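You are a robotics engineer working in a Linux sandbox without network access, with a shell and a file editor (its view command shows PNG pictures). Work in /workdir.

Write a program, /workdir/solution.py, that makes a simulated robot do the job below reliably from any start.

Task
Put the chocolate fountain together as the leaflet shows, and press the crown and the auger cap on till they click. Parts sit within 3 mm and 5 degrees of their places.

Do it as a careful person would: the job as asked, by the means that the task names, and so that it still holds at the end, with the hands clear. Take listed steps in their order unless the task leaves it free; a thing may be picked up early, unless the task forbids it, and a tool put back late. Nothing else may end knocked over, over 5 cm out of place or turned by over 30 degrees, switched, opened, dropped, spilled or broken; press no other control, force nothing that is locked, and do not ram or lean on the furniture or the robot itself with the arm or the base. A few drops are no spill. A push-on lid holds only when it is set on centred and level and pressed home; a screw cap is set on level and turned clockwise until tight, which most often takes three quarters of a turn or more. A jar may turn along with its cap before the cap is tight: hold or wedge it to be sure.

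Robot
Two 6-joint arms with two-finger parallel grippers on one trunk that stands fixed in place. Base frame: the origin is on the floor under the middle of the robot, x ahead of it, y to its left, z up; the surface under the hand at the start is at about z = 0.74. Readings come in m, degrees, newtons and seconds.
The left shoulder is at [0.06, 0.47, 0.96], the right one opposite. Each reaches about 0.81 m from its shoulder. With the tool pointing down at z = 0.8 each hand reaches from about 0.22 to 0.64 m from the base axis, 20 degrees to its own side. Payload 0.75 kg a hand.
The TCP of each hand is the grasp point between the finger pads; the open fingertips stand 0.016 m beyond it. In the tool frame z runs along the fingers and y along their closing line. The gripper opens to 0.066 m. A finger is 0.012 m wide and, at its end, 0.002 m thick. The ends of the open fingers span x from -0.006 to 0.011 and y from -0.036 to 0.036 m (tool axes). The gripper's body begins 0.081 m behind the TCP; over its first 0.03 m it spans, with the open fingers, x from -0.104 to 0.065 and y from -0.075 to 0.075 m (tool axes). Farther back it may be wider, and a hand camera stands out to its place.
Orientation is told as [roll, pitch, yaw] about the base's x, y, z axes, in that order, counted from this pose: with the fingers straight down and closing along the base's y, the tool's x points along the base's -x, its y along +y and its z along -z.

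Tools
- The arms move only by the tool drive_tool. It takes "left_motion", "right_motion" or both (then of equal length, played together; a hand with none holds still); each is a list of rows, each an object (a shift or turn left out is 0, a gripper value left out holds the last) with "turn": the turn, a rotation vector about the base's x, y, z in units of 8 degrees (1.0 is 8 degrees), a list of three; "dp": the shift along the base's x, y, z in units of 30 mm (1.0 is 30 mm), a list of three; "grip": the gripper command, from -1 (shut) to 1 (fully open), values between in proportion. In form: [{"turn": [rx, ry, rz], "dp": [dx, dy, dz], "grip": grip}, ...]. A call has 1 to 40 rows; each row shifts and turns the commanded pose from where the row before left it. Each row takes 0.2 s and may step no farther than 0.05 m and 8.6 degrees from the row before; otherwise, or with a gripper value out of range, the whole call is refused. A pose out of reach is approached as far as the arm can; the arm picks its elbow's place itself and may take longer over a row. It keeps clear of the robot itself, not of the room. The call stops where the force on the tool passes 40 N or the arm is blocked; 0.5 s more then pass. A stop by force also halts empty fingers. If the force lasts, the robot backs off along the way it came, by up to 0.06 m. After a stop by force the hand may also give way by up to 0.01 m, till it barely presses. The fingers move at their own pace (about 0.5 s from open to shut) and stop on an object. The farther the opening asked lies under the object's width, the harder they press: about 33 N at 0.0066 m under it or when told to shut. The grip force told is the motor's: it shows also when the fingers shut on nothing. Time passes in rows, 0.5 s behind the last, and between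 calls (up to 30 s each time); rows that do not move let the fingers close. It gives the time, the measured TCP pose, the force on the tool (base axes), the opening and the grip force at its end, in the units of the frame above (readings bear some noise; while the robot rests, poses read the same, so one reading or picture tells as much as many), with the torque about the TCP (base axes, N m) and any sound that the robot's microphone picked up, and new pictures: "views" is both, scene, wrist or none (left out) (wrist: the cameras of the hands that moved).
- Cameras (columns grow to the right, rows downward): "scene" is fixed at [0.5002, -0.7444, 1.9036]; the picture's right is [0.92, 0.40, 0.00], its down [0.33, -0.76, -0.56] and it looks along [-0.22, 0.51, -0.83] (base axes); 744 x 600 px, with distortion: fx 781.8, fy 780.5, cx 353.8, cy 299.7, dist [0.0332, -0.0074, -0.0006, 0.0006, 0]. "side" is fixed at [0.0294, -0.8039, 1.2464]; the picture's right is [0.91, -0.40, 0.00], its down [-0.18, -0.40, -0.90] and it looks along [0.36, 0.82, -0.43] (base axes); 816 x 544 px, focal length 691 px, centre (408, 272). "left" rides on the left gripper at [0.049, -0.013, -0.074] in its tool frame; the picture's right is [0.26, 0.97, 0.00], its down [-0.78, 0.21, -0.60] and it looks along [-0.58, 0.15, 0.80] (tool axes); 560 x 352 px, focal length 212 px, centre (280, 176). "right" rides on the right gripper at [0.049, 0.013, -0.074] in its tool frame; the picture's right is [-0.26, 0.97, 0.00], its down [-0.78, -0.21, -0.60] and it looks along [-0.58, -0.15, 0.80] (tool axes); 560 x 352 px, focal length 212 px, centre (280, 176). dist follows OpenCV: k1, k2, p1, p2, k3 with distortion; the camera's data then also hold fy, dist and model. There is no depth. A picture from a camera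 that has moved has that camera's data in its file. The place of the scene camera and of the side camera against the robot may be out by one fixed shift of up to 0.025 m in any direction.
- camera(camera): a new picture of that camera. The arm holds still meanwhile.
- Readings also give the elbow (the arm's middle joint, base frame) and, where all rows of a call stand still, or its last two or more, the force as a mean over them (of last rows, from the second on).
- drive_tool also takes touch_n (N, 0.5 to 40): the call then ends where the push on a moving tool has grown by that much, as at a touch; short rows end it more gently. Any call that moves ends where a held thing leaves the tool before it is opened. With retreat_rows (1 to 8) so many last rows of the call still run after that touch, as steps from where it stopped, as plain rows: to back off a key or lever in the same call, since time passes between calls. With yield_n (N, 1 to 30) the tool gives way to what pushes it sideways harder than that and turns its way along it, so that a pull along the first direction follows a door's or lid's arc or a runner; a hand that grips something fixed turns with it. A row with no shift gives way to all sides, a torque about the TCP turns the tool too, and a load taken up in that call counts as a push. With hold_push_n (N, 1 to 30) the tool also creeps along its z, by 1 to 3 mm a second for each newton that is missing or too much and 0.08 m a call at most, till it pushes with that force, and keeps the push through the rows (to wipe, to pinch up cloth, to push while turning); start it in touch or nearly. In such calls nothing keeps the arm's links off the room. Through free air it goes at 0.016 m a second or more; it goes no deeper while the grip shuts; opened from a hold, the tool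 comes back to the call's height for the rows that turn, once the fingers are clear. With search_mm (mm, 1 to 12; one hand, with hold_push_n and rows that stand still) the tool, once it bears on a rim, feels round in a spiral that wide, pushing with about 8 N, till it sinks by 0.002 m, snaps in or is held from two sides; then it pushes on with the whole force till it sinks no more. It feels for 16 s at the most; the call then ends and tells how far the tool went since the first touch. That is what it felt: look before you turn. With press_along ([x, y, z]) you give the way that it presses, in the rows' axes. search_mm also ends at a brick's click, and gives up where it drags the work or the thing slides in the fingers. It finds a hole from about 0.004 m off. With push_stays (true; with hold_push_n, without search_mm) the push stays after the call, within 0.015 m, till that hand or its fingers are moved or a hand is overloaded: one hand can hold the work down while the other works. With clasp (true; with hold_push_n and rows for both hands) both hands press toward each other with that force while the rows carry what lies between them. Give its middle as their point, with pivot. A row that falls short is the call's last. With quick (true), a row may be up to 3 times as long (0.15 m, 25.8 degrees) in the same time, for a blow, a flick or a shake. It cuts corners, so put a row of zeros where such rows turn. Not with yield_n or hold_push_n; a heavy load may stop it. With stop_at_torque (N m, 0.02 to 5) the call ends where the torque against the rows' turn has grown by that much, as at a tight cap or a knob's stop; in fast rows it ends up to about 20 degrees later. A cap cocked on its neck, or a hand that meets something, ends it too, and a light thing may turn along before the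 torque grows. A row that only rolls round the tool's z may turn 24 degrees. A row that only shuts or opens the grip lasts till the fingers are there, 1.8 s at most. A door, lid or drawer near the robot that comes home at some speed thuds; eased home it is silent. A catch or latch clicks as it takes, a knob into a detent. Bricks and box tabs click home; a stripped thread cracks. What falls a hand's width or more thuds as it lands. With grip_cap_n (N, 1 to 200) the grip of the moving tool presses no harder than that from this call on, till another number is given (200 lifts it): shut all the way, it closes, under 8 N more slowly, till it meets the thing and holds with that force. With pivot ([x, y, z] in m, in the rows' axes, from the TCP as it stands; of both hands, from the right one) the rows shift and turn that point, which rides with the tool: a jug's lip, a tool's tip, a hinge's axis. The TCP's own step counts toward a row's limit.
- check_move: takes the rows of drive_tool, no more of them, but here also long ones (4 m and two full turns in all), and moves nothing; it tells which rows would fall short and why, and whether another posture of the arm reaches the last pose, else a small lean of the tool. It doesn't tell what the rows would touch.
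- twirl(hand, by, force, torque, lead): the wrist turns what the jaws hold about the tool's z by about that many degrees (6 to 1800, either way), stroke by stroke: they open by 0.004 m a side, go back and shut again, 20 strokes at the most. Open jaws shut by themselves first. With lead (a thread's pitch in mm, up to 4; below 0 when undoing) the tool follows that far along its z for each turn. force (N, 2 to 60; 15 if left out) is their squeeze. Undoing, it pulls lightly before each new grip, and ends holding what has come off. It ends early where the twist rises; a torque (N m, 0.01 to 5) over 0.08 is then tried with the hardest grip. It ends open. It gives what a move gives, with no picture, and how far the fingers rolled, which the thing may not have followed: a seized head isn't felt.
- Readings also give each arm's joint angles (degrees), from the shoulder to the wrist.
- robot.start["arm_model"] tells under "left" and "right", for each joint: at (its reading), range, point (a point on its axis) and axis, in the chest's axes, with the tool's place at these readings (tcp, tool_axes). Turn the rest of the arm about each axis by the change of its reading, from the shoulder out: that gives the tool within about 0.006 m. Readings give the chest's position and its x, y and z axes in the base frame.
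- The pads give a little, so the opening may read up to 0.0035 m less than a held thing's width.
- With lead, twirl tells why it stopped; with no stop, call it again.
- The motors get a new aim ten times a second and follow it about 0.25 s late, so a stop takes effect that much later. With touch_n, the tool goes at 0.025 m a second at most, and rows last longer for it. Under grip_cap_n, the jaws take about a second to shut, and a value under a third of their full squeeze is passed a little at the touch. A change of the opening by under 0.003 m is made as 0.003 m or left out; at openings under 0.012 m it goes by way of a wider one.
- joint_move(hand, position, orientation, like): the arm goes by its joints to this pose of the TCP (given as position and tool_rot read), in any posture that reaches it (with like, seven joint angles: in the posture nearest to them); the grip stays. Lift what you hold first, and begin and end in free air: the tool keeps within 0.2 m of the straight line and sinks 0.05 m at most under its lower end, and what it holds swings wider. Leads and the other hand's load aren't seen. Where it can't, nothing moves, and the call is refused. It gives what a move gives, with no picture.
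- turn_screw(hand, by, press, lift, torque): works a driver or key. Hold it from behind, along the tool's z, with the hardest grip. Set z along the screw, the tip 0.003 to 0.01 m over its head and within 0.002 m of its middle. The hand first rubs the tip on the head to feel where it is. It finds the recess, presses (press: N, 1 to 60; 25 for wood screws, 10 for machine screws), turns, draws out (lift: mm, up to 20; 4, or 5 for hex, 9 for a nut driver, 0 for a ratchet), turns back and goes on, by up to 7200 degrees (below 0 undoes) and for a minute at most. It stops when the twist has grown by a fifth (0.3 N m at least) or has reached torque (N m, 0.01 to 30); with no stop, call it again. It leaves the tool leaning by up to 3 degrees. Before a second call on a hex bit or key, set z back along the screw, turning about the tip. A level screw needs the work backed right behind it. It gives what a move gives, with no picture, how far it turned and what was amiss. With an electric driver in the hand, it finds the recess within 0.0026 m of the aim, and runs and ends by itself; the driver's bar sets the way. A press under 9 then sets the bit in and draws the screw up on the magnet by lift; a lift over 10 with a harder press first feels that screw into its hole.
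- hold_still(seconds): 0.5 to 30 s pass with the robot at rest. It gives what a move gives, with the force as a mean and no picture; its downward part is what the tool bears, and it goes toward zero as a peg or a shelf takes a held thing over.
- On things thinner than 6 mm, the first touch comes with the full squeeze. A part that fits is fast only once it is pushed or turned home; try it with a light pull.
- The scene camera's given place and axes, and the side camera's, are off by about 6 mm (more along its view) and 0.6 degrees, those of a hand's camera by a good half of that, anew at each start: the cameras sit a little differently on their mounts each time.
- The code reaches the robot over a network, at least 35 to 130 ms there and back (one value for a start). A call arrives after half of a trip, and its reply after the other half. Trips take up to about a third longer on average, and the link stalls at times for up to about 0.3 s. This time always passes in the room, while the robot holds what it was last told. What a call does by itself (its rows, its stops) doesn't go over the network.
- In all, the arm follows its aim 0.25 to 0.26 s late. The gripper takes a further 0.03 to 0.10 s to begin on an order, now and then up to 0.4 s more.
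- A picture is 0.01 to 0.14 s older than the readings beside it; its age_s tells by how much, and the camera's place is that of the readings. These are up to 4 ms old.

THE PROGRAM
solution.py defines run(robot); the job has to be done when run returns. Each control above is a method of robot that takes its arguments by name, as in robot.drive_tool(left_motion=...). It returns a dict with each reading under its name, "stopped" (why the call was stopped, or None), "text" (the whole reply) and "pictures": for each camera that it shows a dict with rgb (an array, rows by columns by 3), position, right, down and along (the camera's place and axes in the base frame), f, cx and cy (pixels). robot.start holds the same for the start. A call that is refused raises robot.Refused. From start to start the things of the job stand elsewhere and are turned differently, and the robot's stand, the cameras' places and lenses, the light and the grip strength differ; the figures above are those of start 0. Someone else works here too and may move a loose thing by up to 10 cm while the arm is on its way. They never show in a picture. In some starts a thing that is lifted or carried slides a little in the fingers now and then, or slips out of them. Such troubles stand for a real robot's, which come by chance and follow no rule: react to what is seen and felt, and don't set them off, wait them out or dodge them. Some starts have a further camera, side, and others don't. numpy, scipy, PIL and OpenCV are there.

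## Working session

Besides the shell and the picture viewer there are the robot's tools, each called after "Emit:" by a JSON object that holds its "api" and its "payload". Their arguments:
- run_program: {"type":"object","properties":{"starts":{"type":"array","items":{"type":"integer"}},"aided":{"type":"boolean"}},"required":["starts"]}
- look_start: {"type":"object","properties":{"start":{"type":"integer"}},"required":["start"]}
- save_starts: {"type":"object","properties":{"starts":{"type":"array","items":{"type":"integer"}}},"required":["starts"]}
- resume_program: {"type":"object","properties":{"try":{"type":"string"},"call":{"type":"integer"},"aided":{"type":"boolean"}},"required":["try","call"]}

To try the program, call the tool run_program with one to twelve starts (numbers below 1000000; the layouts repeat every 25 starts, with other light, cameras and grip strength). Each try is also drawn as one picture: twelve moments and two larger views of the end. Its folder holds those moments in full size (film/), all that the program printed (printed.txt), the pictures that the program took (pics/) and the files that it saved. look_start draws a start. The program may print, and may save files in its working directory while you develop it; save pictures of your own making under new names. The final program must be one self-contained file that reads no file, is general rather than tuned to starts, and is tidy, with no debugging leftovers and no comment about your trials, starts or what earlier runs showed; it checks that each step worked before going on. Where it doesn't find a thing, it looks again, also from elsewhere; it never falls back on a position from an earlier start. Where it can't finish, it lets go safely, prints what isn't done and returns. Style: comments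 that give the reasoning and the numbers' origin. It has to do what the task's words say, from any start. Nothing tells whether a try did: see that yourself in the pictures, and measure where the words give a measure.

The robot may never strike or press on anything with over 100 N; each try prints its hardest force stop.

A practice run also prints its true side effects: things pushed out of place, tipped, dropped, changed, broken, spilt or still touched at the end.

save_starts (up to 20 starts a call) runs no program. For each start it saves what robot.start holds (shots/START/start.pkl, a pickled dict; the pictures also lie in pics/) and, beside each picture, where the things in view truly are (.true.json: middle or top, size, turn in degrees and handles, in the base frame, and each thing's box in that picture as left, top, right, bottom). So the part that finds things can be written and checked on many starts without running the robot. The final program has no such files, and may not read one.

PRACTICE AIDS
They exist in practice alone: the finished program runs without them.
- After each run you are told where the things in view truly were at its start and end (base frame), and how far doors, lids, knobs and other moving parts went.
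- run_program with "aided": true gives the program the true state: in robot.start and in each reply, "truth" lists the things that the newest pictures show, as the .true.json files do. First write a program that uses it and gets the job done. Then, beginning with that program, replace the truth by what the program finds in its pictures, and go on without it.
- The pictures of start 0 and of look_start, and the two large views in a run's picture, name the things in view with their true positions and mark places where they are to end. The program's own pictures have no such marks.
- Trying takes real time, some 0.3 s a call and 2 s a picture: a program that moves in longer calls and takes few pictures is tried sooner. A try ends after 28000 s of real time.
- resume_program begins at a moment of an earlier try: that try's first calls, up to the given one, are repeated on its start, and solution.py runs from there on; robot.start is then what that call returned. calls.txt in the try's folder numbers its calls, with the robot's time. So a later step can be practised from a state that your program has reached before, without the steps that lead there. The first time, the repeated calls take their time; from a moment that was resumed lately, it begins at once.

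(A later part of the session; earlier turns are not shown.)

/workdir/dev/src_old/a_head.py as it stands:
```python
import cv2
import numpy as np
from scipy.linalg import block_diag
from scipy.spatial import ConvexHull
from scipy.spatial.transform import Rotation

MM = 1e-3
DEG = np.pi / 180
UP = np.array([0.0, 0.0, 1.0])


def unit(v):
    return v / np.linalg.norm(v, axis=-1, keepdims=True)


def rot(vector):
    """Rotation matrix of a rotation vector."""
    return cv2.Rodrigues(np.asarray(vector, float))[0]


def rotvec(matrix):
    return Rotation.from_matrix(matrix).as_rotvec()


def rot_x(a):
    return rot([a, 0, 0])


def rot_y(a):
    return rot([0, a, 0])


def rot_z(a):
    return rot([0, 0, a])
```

```bash
cd /workdir && cat src/h_job.py
```

```text
# ---------------------------------------------------------------------------
# The job
# ---------------------------------------------------------------------------

# Stops from which a hand looks over its half of the table: bearing, distance from the shoulder, tilt.
FIRST_LOOK = [(12, 0.22, 0), (45, 0.24, 0), (64, 0.36, 5), (60, 0.47, 0), (58, 0.42, 30), (38, 0.33, 22), (12, 0.3, 15)]
SECOND_LOOK = [(-12, 0.25, 10), (18, 0.37, 0), (40, 0.43, 0), (50, 0.5, 15), (78, 0.45, 5), (70, 0.31, 15)]
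PARKED = 15, 0.22, 1.07
# Where the idle hand may watch from: its tilt, and its distance from the fountain's axis along the fingers.
WATCH_POINTS = [(50, 0.135), (42, 0.15), (50, 0.165), (35, 0.17), (42, 0.19), (28, 0.19), (28, 0.23), (18, 0.25)]


def loosen(held, shift, turn):
    """Allow a held part to have slid and pivoted between the pads by about this much."""
    lever = np.eye(6)
    lever[:3, 3:] = np.cross(np.eye(3), held.t - PAD).T
    cov = lever @ np.diag(np.r_[shift, shift / 2, shift, [turn] * 3] ** 2) @ lever.T
    if isinstance(held.shape, Screw):
        cov[3:, 3:] += 0.2 ** 2 * np.outer(held.R[:, 2], held.R[:, 2])
    held.expect(cov)


def leant(attitude):
    """The attitude rolled so that what was upright in the hand leans 17 degrees to the left, or as far as it can."""
    return attitude - [0, np.arcsin(min(0.7, np.sin(17 * DEG) / np.sin(attitude[0]))), 0]


class Job:
    """One hand fetches and fits a part while the other one watches from the side."""

    def __init__(self, robot):
        self.rig, self.room = Rig(robot), Room()
        self.arms = self.rig.arms
        self.arm, self.grasp, self.held = self.arms[0], None, None   # the working arm, and the part in its hand
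        self.base_seen, self.needs_survey, self.done = False, True, 0

    def idle(self):
        return self.arms[self.arms.index(self.arm) - 1]

    # --- getting about

    def travel(self, arm, place, attitude, point=TCP, opening=None):
        load = self.held if arm is self.arm else None
        path, clearance = self.room.route(arm, arm.meant(point), (place, attitude), point, opening or arm.opening(), load)
        if clearance < LEAST:
            raise Trouble(f"the {arm.name} hand has no free way")
        arm.attitude = attitude
        arm.follow(path, opening)

    def park(self, arm):
        if np.linalg.norm(arm.meant()[0] - arm.around(*PARKED)) > 0.02:
            self.travel(arm, arm.around(*PARKED), LEVEL, opening=WIDEST)

    def withdraw(self, arm):
        """From wherever a hand has ended, take it up into free air and begin anew there."""
        loaded = self.held is not None and arm is self.arm
        if not loaded and arm.where()[2] < 1.05 and self.base_seen:
            arm.grip(min(WIDEST, arm.opening() + 18 * MM))
            arm.shift(-0.03 * arm.pose()[0][:, 2])
        point = self.held.t if loaded else TCP
        arm.shift(max(0, 1.025 + 0.035 * (not loaded) - arm.where(point)[2]) * UP)
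        R, t = arm.pose()
        attitude = self.level() if loaded else np.r_[min(np.arccos(-R[2, 2]), 0.7), 0, 0]
        away = (t - arm.shoulder)[:2]
        reach = np.clip(np.linalg.norm(away), *(np.array([0.22, 0.4]) + HAND * np.sin(attitude[0])))
        arm.swing(np.r_[arm.shoulder[:2] + reach * unit(away), max(t[2], 1.08)], attitude)

    # --- looking

    def survey(self):
        """Look over the table with the empty hands for the base and the loose parts; if need be, twice."""
        names = [step.name for step in STEPS[len(self.room.mounted):]]
        if self.held:
            names.remove(self.held.name)
        z = 1.04 + 0.03 * (len(self.room.mounted) > 1)   # over the leaflets, and over the auger once that stands
        views = []
        for stops in (FIRST_LOOK, SECOND_LOOK):
            for arm in [self.idle()] if self.held else self.arms:
                arm.move(arm.around(*PARKED), LEVEL, opening=WIDEST)
                for bearing, away, tilt in stops:
                    arm.move(arm.around(bearing, away, z), np.array([tilt * DEG, 0, 0]))
                    views.append(arm.look())
                arm.move(arm.around(*PARKED), LEVEL)
            found = self.locate(views, names)
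            if found and len(self.room.loose) == len(names):
                break
        if not found:
            raise Trouble("the base is not to be seen")
        self.needs_survey = False

    def locate(self, views, names):
        """Find the base and the named parts in the views, and with them the arms' offsets."""
        room, before = self.room, self.room.base.t
        self.rig.doubt = Rig.FIRST_DOUBT / (9 if self.base_seen else 1)
        if not find_base(views, room.base, room.mounted, *(([before], 0.02) if self.base_seen else ([], 0.12))):
            room.base.t = before
            return False
        # The parts that are found at first bring the views into line, so that all can be found.
        for least, reaches in ((0.25, (6, 5, 4, 3, 2)), (0.3, (3, 2, 1.5))):
            parts = find_parts(views, names, room.fountain(), least)
            for body in parts:
                body.expect(body.cov)
            fit = Calibration(views, room.base, room.fountain() + parts, [], reaches, FAR_VIEWS)
        fit.accept()
        for body in room.loose:   # what is out of sight now stays where it was last seen
            if sum(b.name == body.name for b in parts) < names.count(body.name) and all(apart(body, b) > 0 for b in parts):
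                parts.append(body)
        room.loose, self.base_seen = parts, True
        room.bare = Chart(views, *WORK_AREA).bare(0.025)
        room.widen()
        return True

    def watch(self, step, point):
        """Bring the idle hand to where it sees the part go on, clear of everything and of the working hand."""
        arm, room, attitude = self.idle(), self.room, self.arm.attitude
        path = self.arm.line(*((self.on_axis(step, z), attitude) for z in (step.over + 40, step.seat)), point)[0]
        if step.guide == 2:
            path.append(backward(self.arm.shoulder, self.on_axis(step, step.mouth), leant(attitude), point)[0])
        working = cKDTree(np.vstack(sweep(self.arm, path, WIDEST, self.held)))
        best = ENOUGH, None, None
        for tilt, away in WATCH_POINTS:
            attitude = np.array([tilt * DEG, 0, 0])
            q, within = backward(arm.shoulder, self.on_axis(step, max(step.seat, step.mouth - 50)), attitude, away * UP)
            if within and best[0] < 20 * MM and not straight([q]):
                gap = min(room.clearance(arm, [q], WIDEST),
                          working.query(np.vstack(sweep(arm, [q], WIDEST)))[0].min() - 10 * MM)
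                best = max(best, (gap, q, attitude), key=lambda option: option[0])
        if best[1] is not None:
            place = forward(arm.shoulder, best[1])[1]
            if np.linalg.norm(arm.meant()[0] - place) > 0.015:
                self.travel(arm, place, best[2], opening=WIDEST)

    def look_both(self):
        """A picture from each hand, the working one first."""
        views = [self.arm.look(), self.idle().look()]
        views[0].fingers = views[1].fingers = views[0].fingers + views[1].fingers
        return views

    def observe(self, views, more=()):
        """Fit the fountain, these further bodies and the arms' offsets to close pictures."""
        for view in views:
            # The offsets change with the posture and the load, those of the wrist most.
            moved = min(1, np.linalg.norm(view.read - view.arm.seen_at) / 0.5) + 0.05
            joints = 6 * self.arms.index(view.arm) + np.arange(6)
            self.rig.doubt[joints, joints] += moved * np.radians([0.06, 0.1, 0.1, 0.25, 0.25, 0.25]) ** 2
            view.arm.seen_at = view.read
        self.rig.doubt[[12, 13], [12, 13]] += (0.2 * MM) ** 2
        fountain = self.room.fountain()
        fit = Calibration(views, self.room.base, fountain + list(more), self.room.loose, (8, 6, 4, 3, 2, 1.5), NEAR_VIEWS)
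        if fit.support(fountain)[1] < 0.25:
            self.needs_survey = True
            raise Trouble("the fountain is not where it was")
        fit.accept()
        return fit

    def see_held(self, view, shift, turn):
        """Find the part in its hand's picture; if it isn't as it was, it has slid or pivoted between the pads."""
        held, others = self.held, self.room.fountain()
        if self.arm.opening() < (HOLDS[held.name].width - 8) * MM:
            raise Trouble(f"the {held.name} is gone from the hand")
        held.parent = view.tool
        loosen(held, shift, turn)
        share = Fit([view], [held], others, (8, 6, 4, 3, 2, 1.5)).support()[1]
        if share < 0.45:
            tried, (R, t), axes = [(share, held.R, held.t)], (held.R0, held.t0), view.tool.R
            for angle in np.arange(-32, 33, 8) * DEG:
                held.R, held.t = rot_y(angle) @ R, PAD + rot_y(angle) @ (t - PAD)
                shifts = lattice((axes[:, 0], 15 * MM, MM), (axes[:, 2], 15 * MM, MM))
                held.t = held.t + best_shift([view], held, others, shifts, blur=2.0)[0] @ axes
                loosen(held, 2 * MM, 4 * DEG)
                tried.append((Fit([view], [held], others).support()[1], held.R, held.t))
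            _, held.R, held.t = max(tried, key=lambda t: t[0])
            loosen(held, 2 * MM, 2 * DEG)

    def measure(self, shift=0.7 * MM, turn=0.7 * DEG):
        """Find out how the held part stands to the fountain."""
        views = self.look_both()
        self.see_held(views[0], shift, turn)
        self.observe(views, [self.held])

    # --- taking a part and letting go of it

    def fetch(self, step):
        """Take the step's part; first make room if the hand can't get at it."""
        if not any(body.name == step.name for body in self.room.loose):
            self.needs_survey = True
            raise Trouble(f"the {step.name} is not to be seen")
        grasp = grasp_for(self.room, self.arms, step)
        if gap_of(grasp) < ENOUGH:
            move = way_out(self.room, self.arms, step, max(LEAST, gap_of(grasp) + 2 * MM))
            if move:
                self.pick(move[0])
                self.set_down(move[1])
                grasp = grasp_for(self.room, self.arms, step)
        if grasp is None:
            self.needs_survey = True
            raise Trouble(f"no hand can get at the {step.name}")
        self.pick(grasp)

    def pick(self, grasp):
        arm, body, room = grasp.arm, grasp.body, self.room
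        self.arm, opening = arm, open_for(body.name)
        self.park(self.idle())
        self.travel(arm, grasp.hover(), grasp.attitude, PAD, opening)
        # From close by the part is found again, as this hand sees it and in case it has been moved.
        view, others = arm.look(), [other for other in room.bodies() if other is not body]
        align([view], body, others, across(21 * MM, 1.4 * MM))
        body.expect([5 * MM, 5 * MM, MM, 0.3 * DEG, 0.3 * DEG, 0.5 if isinstance(body.shape, Screw) else 1e-4])
        if Fit([view], [body], others, (4, 3, 2, 1.5)).support()[1] < 0.3:
            room.loose.remove(body)
            self.needs_survey = True
            raise Trouble(f"the {body.name} is not where it was")
        arm.settle(grasp.place(), grasp.attitude, PAD, 1.5 * MM)
        arm.grip(0)
        room.loose.remove(body)
        # The pads give by up to 3.5 mm.
        if not -6 < arm.opening() / MM - HOLDS[body.name].width < 3:
            self.needs_survey = True
            raise Trouble(f"the fingers didn't close well on the {body.name}")
        R, t = arm.pose()
        self.grasp, self.held = grasp, Frame(R.T @ body.R, R.T @ (body.t - t), shape=body.shape)
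        self.held.name = body.name
        self.held.t[1] -= (self.held.t + grasp.height * self.held.R[:, 2])[1]   # the fingers centre it
        arm.move(arm.meant(PAD)[0] + 0.04 * UP, point=PAD, step=0.012)
        self.see_held(arm.look(), 2 * MM, 3 * DEG)

    def release(self):
        """Let go and back off along the fingers.  Gives the part's frame as it was left."""
        R, t = self.arm.pose()
        body = Frame(R @ self.held.R, t + R @ self.held.t, shape=self.held.shape)
        body.name, self.held = self.held.name, None
        self.arm.grip(open_for(body.name))
        self.arm.shift(-HOVER * R[:, 2])
        return body

    def set_down(self, grasp):
        """Stand the held part on the table."""
        arm, held, spot = self.arm, self.held, grasp.body.t
        attitude = self.level() + [0, 0, grasp.attitude[2]]
        self.travel(arm, spot + 0.03 * UP, attitude, held.t)
        arm.settle(spot + 5 * MM * UP, attitude, held.t, 1.5 * MM)
        # The arm is so soft that aiming 4 mm too low presses with under 2 N.
        arm.move(spot - 4 * MM * UP, point=held.t, step=0.004, free=False)
        body = self.release()
        self.room.loose.append(standing(body.name, np.r_[body.t[:2], self.room.base.t[2]]))

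    # --- fitting a part

    def on_axis(self, step, z):
        """The place on the axis of the step's guide at this height (mm)."""
        guide = self.room.base if step.guide is None else self.room.mounted[step.guide]
        R, t = guide.world()
        return t + R[:, 2] * (self.room.base.t[2] + z * MM - t[2])

    def foot(self):
        """The height of the held part's foot over the table, in mm."""
        return (self.arm.where(self.held.t)[2] - self.room.base.t[2]) / MM

    def level(self):
        """The hand's attitude at which the held part is upright."""
        return np.array(upright(self.held.R[:, 2]))

    def centre(self, step, z, aside, above=3 * MM):
        """Bring the held part upright and onto the axis at this height."""
        self.arm.settle(self.on_axis(step, z), self.level(), self.held.t, aside, above)

    def thread(self, step):
        """Carry the part over its guide and get it on."""
        self.travel(self.arm, self.on_axis(step, step.over + 12), self.level(), self.held.t)
        self.watch(step, self.held.t)
        self.measure(2 * MM, 2 * DEG)
        if step.over > step.mouth:
            self.centre(step, step.over + 5, 2 * MM)
        # Each move ends about a millimetre off, and the bores have no more play than that.  So the
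        # part is tried a little (mm) beyond the axis, short of it and to either side, until it slips on.
        for beyond, left in ((0, 0), (0, 0), (1, 0), (-1, 0), (0, 0.8), (0, -0.8), (2, 0), (-2, 0)):
            self.centre(step, step.mouth + 6, 2.5 * MM)   # out of touch, for the guide gives way to a touch
            self.measure()
            (self.hook if step.guide == 2 else self.dip)(step, beyond, left)
            if self.foot() < step.mouth - 2.5:
                return
        raise Trouble(f"the {step.name} doesn't go on")

    def near_mouth(self, step, beyond, left, over):
        """The place so many mm from the mouth of the step's guide, as seen from the working arm."""
        outward = unit((self.room.base.t - self.arm.shoulder) * [1, 1, 0])
        return self.on_axis(step, step.mouth + over) + (beyond * outward + left * np.cross(UP, outward)) * MM

    def dip(self, step, beyond, left):
        """Lower the part a little; if it lands on the guide's end, the soft arm presses with no more than 3 N."""
        self.arm.settle(self.near_mouth(step, beyond, left, 4), self.level(), self.held.t, 0.7 * MM)
        self.arm.move(self.near_mouth(step, beyond, left, -7), point=self.held.t, step=0.004, free=False)

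    def hook(self, step, beyond, left):
        """Put a ring onto the tower, on which it has only 0.4 mm of play.

        The ring leans to the left and dips its low side past the tower's edge.
        Moved to the right, it takes the tower's top along in its hollow, as
        the tower stands loosely.  Set upright then, it is bound to be centred.
        """
        level = self.level()
        leaning = leant(level)
        # At a quarter of the height that the lean gives its high side, the ring reaches round without resting on top.
        over = SHAPES["tower"].rz[4, 0] / MM * np.sin(level[0]) * np.sin(level[1] - leaning[1]) / 4
        self.arm.settle(self.near_mouth(step, beyond, left + 4, over), leaning, self.held.t, 1.5 * MM, 0.9 * MM)
        for aside, z, share in ((-3, over, 1), (-3, -3.5, 0.2), (0, -7, 0)):
            self.arm.move(self.near_mouth(step, beyond, left + aside, z), level + share * (leaning - level),
                          self.held.t, step=0.003, free=False)

    def lower(self, step):
        """Let the part down to its seat in short stages; where it sticks, centre it anew."""
        stalls = 0
        while self.foot() > step.seat + 1.5 and stalls < 4:
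            before = self.foot()
            goal = max(before - 12, step.seat - 5)
            self.arm.move(self.on_axis(step, goal), self.level(), self.held.t, 0.007, free=False)
            if self.foot() < step.seat + 1.5:
                break
            if before - self.foot() > 0.4 * (before - goal):
                self.arm.learn()
                continue
            stalls += 1
            self.measure()
            if self.foot() < step.seat + 2.5:
                break
            if stalls < 4:
                self.centre(step, self.foot() + 3, 0.7 * MM, 2 * MM)
        if self.foot() > max(step.mouth - 8, step.seat + 2.5):
            raise Trouble(f"the {step.name} sticks at the top")

    def inspect(self, step, body):
        """See whether a part that has been let go sits on its seat; if it doesn't, it counts as loose again."""
        room, views, tried = self.room, self.look_both(), []
        left_at = (body.t[2] - room.base.t[2]) / MM
        body.R = rot_z(np.arctan2(body.R[1, 0] - body.R[0, 1], body.R[0, 0] + body.R[1, 1]))
        spread, level = [MM, MM, 3 * MM, 2 * DEG, 2 * DEG, 0.5 if isinstance(body.shape, Screw) else 1e-4], body.R
        for z in np.arange(step.seat, max(left_at, step.seat) + 8, 10):
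            body.R, body.t = level, self.on_axis(step, z)
            body.expect(spread)
            align(views, body, room.fountain(), lattice((UP, 5 * MM, MM), ([1, 0, 0], 2 * MM, MM), ([0, 1, 0], 2 * MM, MM)))
            tried.append((Fit(views, [body], room.fountain(), (3, 2, 1.5)).support()[1], body.R, body.t))
        share, body.R, body.t = max(tried, key=lambda t: t[0])
        if share < 0.25:
            self.needs_survey = True
            raise Trouble(f"the {step.name} is not to be seen on the fountain")
        body.parent, body.t = room.base, body.t - room.base.t
        body.expect(spread)
        self.observe(views, [body])
        if body.t[2] > (step.seat + 3.5) * MM:
            room.take_off(body)
            raise Trouble(f"the {step.name} hasn't gone down to its seat")
        # On its seat it is upright and centred but for its play.
        body.R = rot_z(np.arctan2(body.R[1, 0], body.R[0, 0]))
        body.t = np.r_[0, 0, step.seat * MM]
        body.expect([0.3 * MM] * 3 + [0.15 * DEG] * 2 + [0.2 if isinstance(body.shape, Screw) else 1e-4])
        room.mounted.append(body)

    def press(self, step):
        """Press the topmost part home with the nearer arm's empty hand; in a grip it would slide before it clicked."""
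        how = PRESSES[step.name]
        arm = min(self.arms, key=lambda arm: np.linalg.norm(arm.shoulder - self.room.base.t))
        if arm is not self.arm:
            self.park(self.arm)
            self.arm = arm
        top, over = step.seat + how.height, self.on_axis(step, step.over + 28)
        # The more upright the fingers, the less the wrist gives.
        attitudes = np.radians([[tilt, 0, 0] for tilt in how.tilts])
        attitude = max(attitudes, key=lambda attitude: backward(arm.shoulder, over + 0.01 * UP, attitude, how.point)[1])
        self.travel(arm, over, attitude, how.point, how.opening * MM)
        self.watch(step, how.point)
        self.observe(self.look_both())
        arm.settle(self.on_axis(step, top + 4), attitude, how.point, MM)
        arm.move(self.on_axis(step, top - 4), point=how.point, step=0.004, free=False)
        arm.push(how.point, 42)
        arm.move(over, point=how.point, step=0.012)
        if not self.rig.clicked:
            if step.name == "cap":   # once it has missed its catch, it clicks only when put on anew
                self.room.take_off(self.room.mounted.pop())
            raise Trouble(f"the {step.name} doesn't click")

    # --- the whole job

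    def advance(self):
        """Do what is left of the next step."""
        step = STEPS[self.done]
        if self.needs_survey:
            self.survey()
        if len(self.room.mounted) == self.done:
            if self.held is None:
                self.fetch(step)
            self.thread(step)
            self.lower(step)
            self.inspect(step, self.release())
        if step.name in PRESSES and not self.rig.clicked:
            self.press(step)
        self.done, self.rig.clicked = self.done + 1, False

    def recover(self):
        """After a trouble: note whether the part is still held, and get the hands clear."""
        if self.held and self.arm.opening() < (HOLDS[self.held.name].width - 8) * MM:
            self.held, self.needs_survey = None, True
        for arm in (self.idle(), self.arm):
            self.withdraw(arm)

    def finish(self):
        """Put back a part that is still held, take the hands away, and say what is left undone."""
        if self.done < len(STEPS):
            with suppress(Trouble):
                self.recover()
                if self.held:
                    self.set_down(self.grasp)
            print("Not done: " + ", ".join(step.name for step in STEPS[self.done:]) + ".")
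        for arm in self.arms:
            with suppress(Trouble):
                self.park(arm)

    def work(self):
        troubles = 0
        while self.done < len(STEPS) and troubles < 6:
            try:
                if troubles or not self.base_seen:
                    self.recover()
                self.advance()
                troubles = 0
            except Trouble as trouble:
                print(f"Step {self.done + 1}: {trouble}.")
                troubles += 1
        self.finish()


def run(robot):
    Job(robot).work()
```

```bash
cd /workdir && cat src/a_head.py src/c_model.py src/d_arm.py
```

```text
from collections import namedtuple
from contextlib import suppress
from itertools import product

import cv2
import numpy as np
from scipy.linalg import block_diag
from scipy.spatial import ConvexHull, cKDTree
from scipy.spatial.transform import Rotation

MM = 1e-3
DEG = np.pi / 180
UP = np.array([0.0, 0.0, 1.0])


def unit(v):
    return v / np.linalg.norm(v, axis=-1, keepdims=True)


def rot(vector):
    """Rotation matrix of a rotation vector."""
    return cv2.Rodrigues(np.asarray(vector, float))[0]


def rotvec(matrix):
    return Rotation.from_matrix(matrix).as_rotvec()


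def rot_x(a):
    return rot([a, 0, 0])


def rot_y(a):
    return rot([0, a, 0])


def rot_z(a):
    return rot([0, 0, a])


# ---------------------------------------------------------------------------
# The hands and the parts (mm, measured from close pictures)
# ---------------------------------------------------------------------------

SIDE = {"left": -1, "right": 1}

# The finger on the tool's +y side, shut.  Its three straight outlines (the tip
# and the two flanks) tell where the hand's camera sits against the fingers.
FINGER_LINES = np.array([[[9.58, 0, 15.66], [0.54, -0.16, 15.41]],
                         [[-1.1, -0.1, 15.64], [-25.38, 6.61, -51.6]],
                         [[8.15, 2.18, 16.69], [17.81, 22.43, -30.63]]])
FINGER_BLADE = [[9.6, 0, 15.7], [-1.1, 0, 15.7], [8.6, 2.3, 16.3], [-1, 2.3, 16], [-28, 7.4, -59],
                [17.8, 22.5, -30.6], [18, 4.6, -30.6], [-21, 30, -55], [20, 7.4, -59], [20, 35, -59]]
FINGER_KNUCKLE = [[x, y, z] for y in (6, 36)
                  for x, z in ((18, -35), (27, -45), (28, -54), (21, -60), (21, -85), (-20, -85), (-20, -58))]
FINGER_BLOCKS = {s: (Block(np.multiply(FINGER_BLADE, [1, s, 1]), FINGER_LINES * [1, s, 1]),
                     Block(np.multiply(FINGER_KNUCKLE, [1, s, 1]))) for s in (-1, 1)}


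def fingers(tool, opening):
    """The two blades and the two knuckles of a hand at this opening."""
    return [Frame(t=[0, s * opening / 2, 0], parent=tool, shape=FINGER_BLOCKS[s][i]) for i in (0, 1) for s in (-1, 1)]


def tier(bore, *dome):
    """A steel dome with a collar, from its bore and the dome's outline from the rim up."""
    return Turned([(bore, 0, 0), (dome[0], 0), *[(*corner, 0) for corner in dome[1:]],
                   (22.9, 16.1), (22.9, 30), (bore, 30), (bore, 0, 0)])


# Black parts look about 0.2 mm smaller all round than they are.
SHAPES = {
    "base": Turned([(0, 8), (63.2, 8), (61.5, 58, 0), (57, 69.3, 0), (71.6, 69.3), (77.4, 83.4, 0), (81, 90),
                    (75.9, 90), (70, 72.2), (14.5, 66.1), (14.5, 76), (12.5, 78), (3.9, 78), (3.9, 101, 0),
                    (2.9, 102, 0), (0, 102)]),
    "bearing": Turned([(4.6, 0), (13.45, 0), (13.45, 8), (4.6, 8), (4.6, 0)]),
    "auger": Screw([(0, 0), (13.5, 0), (13.5, 18.5), (6.35, 18.5, 0), (6.35, 142.5), (2.9, 142.5, 0), (2.9, 178, 0),
                    (0, 178)], radius=13.25, low=18.15, high=134, pitch=16.94),
    "tower": Turned([(15, 0, 0), (21.9, 0), (21.9, 39.5), (18.1, 39.5), (18.1, 165.5, 0), (15.9, 168, 0), (15, 168),
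                     (15, 0, 0)]),
    "large tier": tier(18.4, 56, (54.4, 5.6), (47.4, 11.3), (35.3, 15.2)),
    "medium tier": tier(18.5, 46, (44.5, 6.4), (39.7, 11.5), (31.7, 15.6)),
    "small tier": tier(18.6, 36, (35.2, 6.2), (32.2, 11.8), (28, 15.6)),
    "spacer": Turned([(18.6, 0.6), (23, 0.6), (23, 12), (18.6, 12), (18.6, 0.6)]),
    "crown": Turned([(0, 0), (22.55, 0), (22.55, 13.2, 0), (26.95, 22), (25.4, 22, 0), (21.15, 14.1), (3.75, 14.1),
                     (3.75, 11, 0)]),
    "cap": Turned([(0, 0.2), (8.8, 0.2), (8.8, 15.2, 0), (5.85, 19.8), (0, 19.8)]),
}


# ---------------------------------------------------------------------------
# The arms
# ---------------------------------------------------------------------------

# Lengths and joint ranges as in robot.start["arm_model"]; the ranges less a margin.
SHOULDER = np.array([0.06, 0.47, 0.96])
UPPER_ARM, FOREARM, HAND = np.array([0.06, 0.0, 0.30]), 0.30, 0.1998
LOWEST = np.radians([-170, -98, 6, -170, -100, -170])
HIGHEST = np.radians([170, 66, 174, 170, 121, 170])
FINGERS_DOWN = np.diag([-1.0, 1.0, -1.0])
WIDEST = 0.066
TCP = np.zeros(3)
PAD = np.array([4.3, 0, 11]) * MM   # the middle of the fingers' ends, which can close 5 mm over the table
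TIP = np.array([9, 0, 16]) * MM     # their lowest corner when the hand is tilted
FLANK = np.array([11.5, 0, 5]) * MM   # on their underside, which is level at a tilt of 80 degrees
LEVEL = np.zeros(3)                 # the attitude with the fingers straight down


class Trouble(Exception):
    """A step has not worked; the message says what was seen or felt."""


class Refusal(Trouble):
    """The robot has refused a call, and nothing has moved."""


def forward(shoulder, q):
    """Axes and place of the tool at these joint angles, and its Jacobian."""
    upper = rot_z(q[0]) @ rot_y(q[1])
    fore = upper @ rot_y(q[2] - np.pi / 2)
    wrist_axes = fore @ rot_x(q[3]) @ rot_y(q[4])
    elbow = shoulder + upper @ UPPER_ARM
    wrist = elbow + fore[:, 0] * FOREARM
    tcp = wrist + wrist_axes[:, 0] * HAND
    axes = np.array([UP, upper[:, 1], upper[:, 1], fore[:, 0], wrist_axes[:, 1], wrist_axes[:, 0]])
    levers = tcp - np.array([shoulder, shoulder, elbow, wrist, wrist, wrist])
    return wrist_axes @ rot_x(q[5]) @ rot_y(np.pi / 2), tcp, np.vstack([np.cross(axes, levers).T, axes.T])


def backward(shoulder, target, attitude, point=TCP):
    """Joint angles that bring a point of the tool to the target, and whether they are well within reach.

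    The attitude is (tilt, roll, yaw): the fingers point `tilt` above straight
    down and `yaw` to the left of straight away from the shoulder.  Without
    yaw the forearm stays unrolled, so the wrist can straighten without a flip.
    """
    tilt, roll, yaw = attitude
    axes = rot_y(-tilt) @ FINGERS_DOWN @ rot_z(roll)
    x, y, _ = target - shoulder
    aside = (axes @ point)[1] / np.hypot(x, y)
    axes = rot_z(np.arctan2(y, x) - np.arcsin(np.clip(aside, -1, 1)) + yaw) @ axes
    x, y, up = target - axes @ (point + HAND * UP) - shoulder
    out, a, b = np.hypot(x, y), np.linalg.norm(UPPER_ARM), FOREARM
    span = np.clip(np.hypot(out, up), 0.05, a + b - 2 * MM)
    upper = np.arctan2(up, out) + np.arccos((a * a + span * span - b * b) / (2 * a * span))
    fore = np.arctan2(up, out) - np.arccos((b * b + span * span - a * a) / (2 * b * span))
    lean = np.pi / 2 - upper - np.arctan2(UPPER_ARM[0], UPPER_ARM[2])
    q = np.array([np.arctan2(y, x), lean, np.pi / 2 - fore - lean, 0, np.pi / 2 + fore - tilt, roll])
    if yaw:
        W = rot_y(fore) @ rot_z(-q[0]) @ axes @ rot_y(-np.pi / 2)
        q[3:] = np.arctan2(W[1, 0], -W[2, 0]), np.arccos(W[0, 0]), np.arctan2(W[0, 1], W[0, 2])
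    in_front = (target - shoulder)[:2] @ [x, y] > 0 and out > 0.13
    return q, bool(in_front and span < a + b - 12 * MM and (q > LOWEST).all() and (q < HIGHEST).all())


def straight(path, within=7 * DEG):
    """Whether the wrist is nearly straight somewhere on a path of joint angles.

    There the least turn of the tool takes a wide roll of the forearm, and rows of poses can't be followed.
    """
    bends = np.array(path)[:, 4]
    return bends.min() < within and bends.max() > -within


def upright(axis):
    """The attitude at which this direction of the tool points up."""
    # With the fingers nearly straight down, rolling hardly moves the direction.
    roll = np.arctan2(axis[1], -axis[0]) if axis[0] < -0.15 else 0.0
    turned = rot_z(roll) @ axis
    return np.arctan2(-turned[0], -turned[2]), roll, 0.0


class Lag:
    """How far each joint comes to rest from its aim: it sags, and friction holds it back.

    Both grow with the weight that the joint bears.  The first guess (degrees)
    is a mean of step responses; a Kalman filter follows the arm at hand.
    """

    SCATTER = np.radians([0.06, 0.1, 0.1, 0.2, 0.2, 0.2])   # of where one and the same move ends

    def __init__(self):
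        self.terms = np.radians([[0, 0, 0.13, 0], [0.1, 1.22, 0.27, 0.6], [0.03, 0.33, 0.4, 0],
                                 [0, 0, 0.15, 0], [0.12, 0.3, 0.23, 0], [0, 0, 0.1, 0]])
        self.cov = np.tile(np.eye(4) * (0.08 * DEG) ** 2, (6, 1, 1))

    @staticmethod
    def factors(q, way):
        upper, fore, hand = np.sin(q[1] + 0.2), np.sin(q[1] + q[2]), np.sin(q[1] + q[2] + q[4])
        load = np.array([0, 0.8 * upper + 0.45 * fore + 0.1 * hand, fore + 0.25 * hand, 0, hand, 0])
        return np.c_[np.ones(6), load, -way, -way * abs(load)]

    def expected(self, q, way):
        return (self.factors(q, way) * self.terms).sum(1)

    def learn(self, q, way, lag, joints, travel):
        """Take in the lag of some joints; the farther the arm has come, the less its past counts."""
        factors, miss = self.factors(q, way), np.clip(lag - self.expected(q, way), -0.8 * DEG, 0.8 * DEG)
        wander = self.SCATTER * (0.45 + min(1, travel / (20 * DEG)))
        for j in range(6):
            self.cov[j] += np.diag(np.r_[wander[j], [0.01 * DEG] * 3] ** 2)
            if joints[j]:
                gain = self.cov[j] @ factors[j] / (factors[j] @ self.cov[j] @ factors[j] + self.SCATTER[j] ** 2)
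                self.terms[j] += gain * miss[j]
                self.cov[j] -= np.outer(gain, factors[j] @ self.cov[j])


class Rig:
    """The robot, its newest readings, and whether it has heard a click."""

    # `doubt` is the covariance of both arms' joint offsets and of the base's place.
    # The wrists' offsets make up most of the 2 to 6 degrees that the hands are out.
    FIRST_DOUBT = np.diag(np.r_[np.radians([0.6, 0.6, 0.6, 1.5, 1.5, 2.5] * 2), 10 * MM, 10 * MM, MM] ** 2)

    def __init__(self, robot):
        self.robot, self.reading, self.clicked = robot, dict(robot.start), False
        self.arms = [Arm(self, name) for name in SIDE]
        self.doubt = self.FIRST_DOUBT.copy()

    def call(self, tool, **arguments):
        try:
            reply = getattr(self.robot, tool)(**arguments)
        except self.robot.Refused as refusal:
            raise Refusal(f"the robot refused a call ({refusal})") from None
        self.reading.update(reply)
        self.clicked |= any(word in str(reply.get("heard")) for word in ("snap", "click"))
        return reply


class Arm:
    """One arm.  All its poses and joint angles are true ones: the readings plus the calibrated offsets."""

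    # A fine move begins this far from its end, 12 mm above it, so that friction holds
    # every joint back from the same side each time.
    RUN_UP = np.radians([0.4, -0.8, -0.6, -0.8, 0.7, 0])
    # Turning back by less than a third of a joint's friction isn't worth the jolt.
    LEAST_REVERSAL = np.radians([0.05, 0.28, 0.13, 0.05, 0.08, 0.05])
    SOFTNESS = np.radians([0.3, 0.3, 0.17, 0.5, 0.52, 0.5])   # per N m, from pressing on the table

    def __init__(self, rig, name):
        self.rig, self.name, side = rig, name, SIDE[name]
        self.shoulder = SHOULDER * [1, -side, 1]
        self.mirror = np.array([side, 1, 1, side, 1, side])
        self.offset = np.zeros(6)
        self.lag, self.way = Lag(), np.zeros(6)   # way: the sense in which each joint last turned
        self.run = np.zeros(6)                    # and how far it has turned in that sense
        self.goal = self.joints()                 # where the last move was meant to end
        self.aim = self.joints()                  # the commanded joint angles, as the robot counts them
        self.attitude, self.seen_at = LEVEL, self.joints()
        self.mount = self.find_mount()

    def find_mount(self):
        """Where the camera sits on the hand: the fingers' outlines in the first picture tell."""
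        side = SIDE[self.name]
        along, right = unit(np.array([-0.577, -side * 0.153, 0.802])), np.array([-side * 0.256, 0.967, 0])
        right = unit(right - along * (right @ along))
        mount = Frame(np.c_[right, np.cross(along, right), along], [0.0485, side * 0.013, -0.0743],
                      spread=[3.5 * MM] * 3 + [0.25 * DEG] * 3)
        view = View(self.rig.reading["pictures"][self.name], mount)
        lines = FINGER_LINES + [0, self.opening() / 2 / MM, 0]
        tips = Frame(shape=Block(FINGER_BLADE, np.vstack([lines, lines * [1, -1, 1]])))
        shifts = lattice(([1, 0, 0], 11 * MM, MM), ([0, 1, 0], 11 * MM, MM), (UP, 9 * MM, 3 * MM))
        mount.t = mount.t - best_shift([view], tips, [], shifts, blur=2.0)[0]
        Fit([view], [tips])
        return mount.R, mount.t

    def around(self, bearing, away, z):
        """The place this far from the shoulder, so many degrees from straight ahead towards the other arm."""
        bearing *= DEG * SIDE[self.name]
        return np.r_[self.shoulder[:2] + away * np.array([np.cos(bearing), np.sin(bearing)]), z]

    def opening(self):
        return self.rig.reading[self.name + "_grip_width"]

    def joints(self):
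        """The joint angles; the position reading is finer than theirs and sharpens them."""
        q = np.radians(np.delete(self.rig.reading[self.name + "_joint angles"], 2)) * self.mirror
        _, tcp, J = forward(self.shoulder, q)
        return q + np.linalg.pinv(J[:3]) @ (self.rig.reading[self.name + "_position"] - tcp) + self.offset

    def pose(self):
        return forward(self.shoulder, self.joints())[:2]

    def where(self, point=TCP):
        R, t = self.pose()
        return t + R @ point

    def meant(self, point=TCP):
        """Where the last move was meant to leave a point of the tool, and in what attitude."""
        R, t, _ = forward(self.shoulder, self.goal)
        return t + R @ point, self.attitude

    def order(self, tool, **arguments):
        """Make a call that moves this arm; if it ends early, go on from where the arm is."""
        reply = self.rig.call(tool, **arguments)
        why = reply.get("stopped") or ("out of reach" in reply["text"] and "out of reach")
        if why:
            self.goal, self.way = self.joints(), np.zeros(6)
            self.aim = self.goal - self.offset
            raise Trouble(f"the {self.name} arm was stopped ({why})")

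    def jump(self, aim):
        """Aim at these joint angles by a move of the joints; after this the robot's aim is known exactly."""
        R, t, _ = forward(self.shoulder, aim)
        self.order("joint_move", hand=self.name, position=t.tolist(),
                   orientation=Rotation.from_matrix(R @ FINGERS_DOWN).as_euler("xyz", degrees=True).tolist(),
                   like=np.insert(np.degrees(aim * self.mirror), 2, 0).tolist())
        self.aim = aim

    def swing(self, place, attitude):
        """Go by the joints through free air, from whatever posture the arm is in."""
        start, end = self.joints(), backward(self.shoulder, place, attitude)[0]
        for self.goal in np.linspace(start, end, 2 + int(abs(end - start).max() / (40 * DEG)))[1:]:
            self.jump(self.goal - self.offset)
        self.attitude, self.way = attitude, np.zeros(6)

    def send(self, rows):
        for first in range(0, len(rows), 40):
            self.order("drive_tool", **{self.name + "_motion": rows[first:first + 40]})

    def drive(self, aims, opening=None):
        """Take the aim through these joint angles."""
        rows = [] if opening is None else [{"grip": float(np.clip(2 * opening / WIDEST - 1, -1, 1))}]
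        for aim in aims:
            if straight([self.aim, aim]):
                self.send(rows)
                rows = []
                with suppress(Refusal):   # close to the work the robot may take rows only
                    self.jump(aim)
                    continue
            (R, t, _), (next_R, next_t, _) = forward(self.shoulder, self.aim), forward(self.shoulder, aim)
            shift, turn = (next_t - t) / 0.03, rotvec(next_R @ R.T) / (8 * DEG)
            parts = 1 + int(max(np.linalg.norm(shift) / 1.4, np.linalg.norm(turn)))   # within a row's limits
            rows += [{"dp": (shift / parts).tolist(), "turn": (turn / parts).tolist()} for _ in range(parts)]
            self.aim = aim
        self.send(rows)

    def follow(self, path, opening=None, free=True):
        """Take the joints along a path, aiming ahead of it by what they are going to lag.

        `free` says that the path ends in free air, so that its end shows the lag.
        """
        start, aim, aims = self.goal, self.aim, []
        for q in path:
            change, way = abs(q - self.goal), np.sign(q - self.goal)
            moves = change > np.where(way == self.way, 0.02 * DEG, self.LEAST_REVERSAL)
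            self.run = np.where(moves, np.where(way == self.way, self.run, 0) + change, self.run)
            self.way, self.goal = np.where(moves, way, self.way), np.where(moves, q, self.goal)
            aim = np.where(moves, q - self.offset - self.lag.expected(q, self.way), aim)
            aims.append(aim)
        self.drive(aims, opening)
        if np.linalg.norm(self.where() - self.meant()[0]) > 0.04:
            self.goal = self.joints()
            raise Trouble(f"the {self.name} arm didn't get to where it was sent")
        if free and abs(self.joints() - self.goal).max() > 7 * DEG:   # the robot has chosen another posture
            self.jump(self.aim)
        elif free:
            self.learn(abs(self.goal - start).max())

    def learn(self, travel=0.0):
        """Note how far those joints lag that have just made a steady move."""
        self.lag.learn(self.goal, self.way, self.joints() - self.offset - self.aim, self.run > 0.35 * DEG, travel)
        self.run = np.zeros(6)

    def line(self, start, end, point=TCP, step=0.025):
        """Joint angles from one (place, attitude) round the shoulder to another, and whether the arm can follow."""
        ends = []
        for place, attitude in (start, end):
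            x, y, _ = place - self.shoulder
            ends.append(np.r_[np.arctan2(y, x), np.hypot(x, y), place[2], attitude])
        change = ends[1] - ends[0]
        length = np.linalg.norm(change[:3] * [max(ends[0][1], ends[1][1]), 1, 1])
        turn = np.hypot(change[3], abs(change[[0, 4, 5]]).sum())
        path, good = [], True
        for share in np.linspace(0, 1, 2 + int(max(length / step, turn / (4.5 * DEG)))):
            bearing, away, z, *attitude = ends[0] + share * change
            place = np.r_[self.shoulder[:2] + away * np.array([np.cos(bearing), np.sin(bearing)]), z]
            q, within = backward(self.shoulder, place, attitude, point)
            good = good and within and (not path or abs(q - path[-1]).max() < 14 * DEG)
            path.append(q)
        return path[1:], good

    def move(self, target, attitude=None, point=TCP, step=0.025, **options):
        """Take a point of the tool to the target, by `step` in each fifth of a second."""
        start = self.meant(point)
        self.attitude = self.attitude if attitude is None else attitude
        self.follow(self.line(start, (target, self.attitude), point, step)[0], **options)

    def shift(self, by):
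        """Move the tool in a straight line without turning it, as far as the arm reaches."""
        q, path = self.goal, []
        R, t, _ = forward(self.shoulder, q)
        for share in np.linspace(0, 1, 2 + int(np.linalg.norm(by) / 0.012))[1:]:
            for _ in range(4):
                now_R, now_t, J = forward(self.shoulder, q)
                miss = np.r_[t + share * by - now_t, rotvec(R @ now_R.T)]
                q = np.clip(q + J.T @ np.linalg.solve(J @ J.T + 0.04 ** 2 * np.eye(6), miss), LOWEST, HIGHEST)
            path.append(q)
        self.follow(path)

    def settle(self, target, attitude, point, aside, above=2 * MM):
        """Come down onto the target, again and again till the readings put the point this near to it."""
        path = self.line(self.meant(point), (target, attitude), point, 0.012)[0]
        self.attitude, end = attitude, path[-1]
        for _ in range(5):
            landing = [end + share * self.RUN_UP for share in (1, 0.7, 0.45, 0.2, 0)]
            self.follow([q + self.RUN_UP for q in path] + landing)
            path, miss = [end], target - self.where(point)
            if np.hypot(miss[0], miss[1]) < aside and abs(miss[2]) < above:
                break

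    def push(self, point, most):
        """Press straight down with a point of the tool that is in touch, ever harder till a click; then ease off.

        Each joint is aimed past its angle by what it yields under its share of
        the force.  Were they just aimed lower, the hand would shove sideways
        and tip the work.  The shoulder leads; the others are held where they are.
        """
        touch, rest = self.joints(), self.aim
        R, _, J = forward(self.shoulder, touch)
        yields = -self.SOFTNESS * (J[2] + np.cross(J[3:].T, R @ point)[:, 2])
        correction = np.zeros(6)
        with suppress(Trouble):   # at 40 N the robot stops and eases off by itself
            for force in np.arange(3, most + 1, 3):
                self.drive([rest + force * yields + correction])
                if self.rig.clicked:
                    break
                correction -= 0.7 * (self.joints() - touch) * [1, 0, 1, 1, 1, 0]
            self.drive(np.linspace(self.aim, rest, 5)[1:])

    def grip(self, opening):
        self.drive([self.aim] * 2, opening)

    def look(self):
        """A picture from the hand."""
        picture = self.rig.call("camera", camera=self.name)["pictures"][self.name]
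        tool = Frame(*self.pose())
        view = View(picture, Frame(*self.mount, parent=tool))
        view.arm, view.tool, view.fingers = self, tool, fingers(tool, self.opening())
        view.read = self.joints() - self.offset
        return view
```

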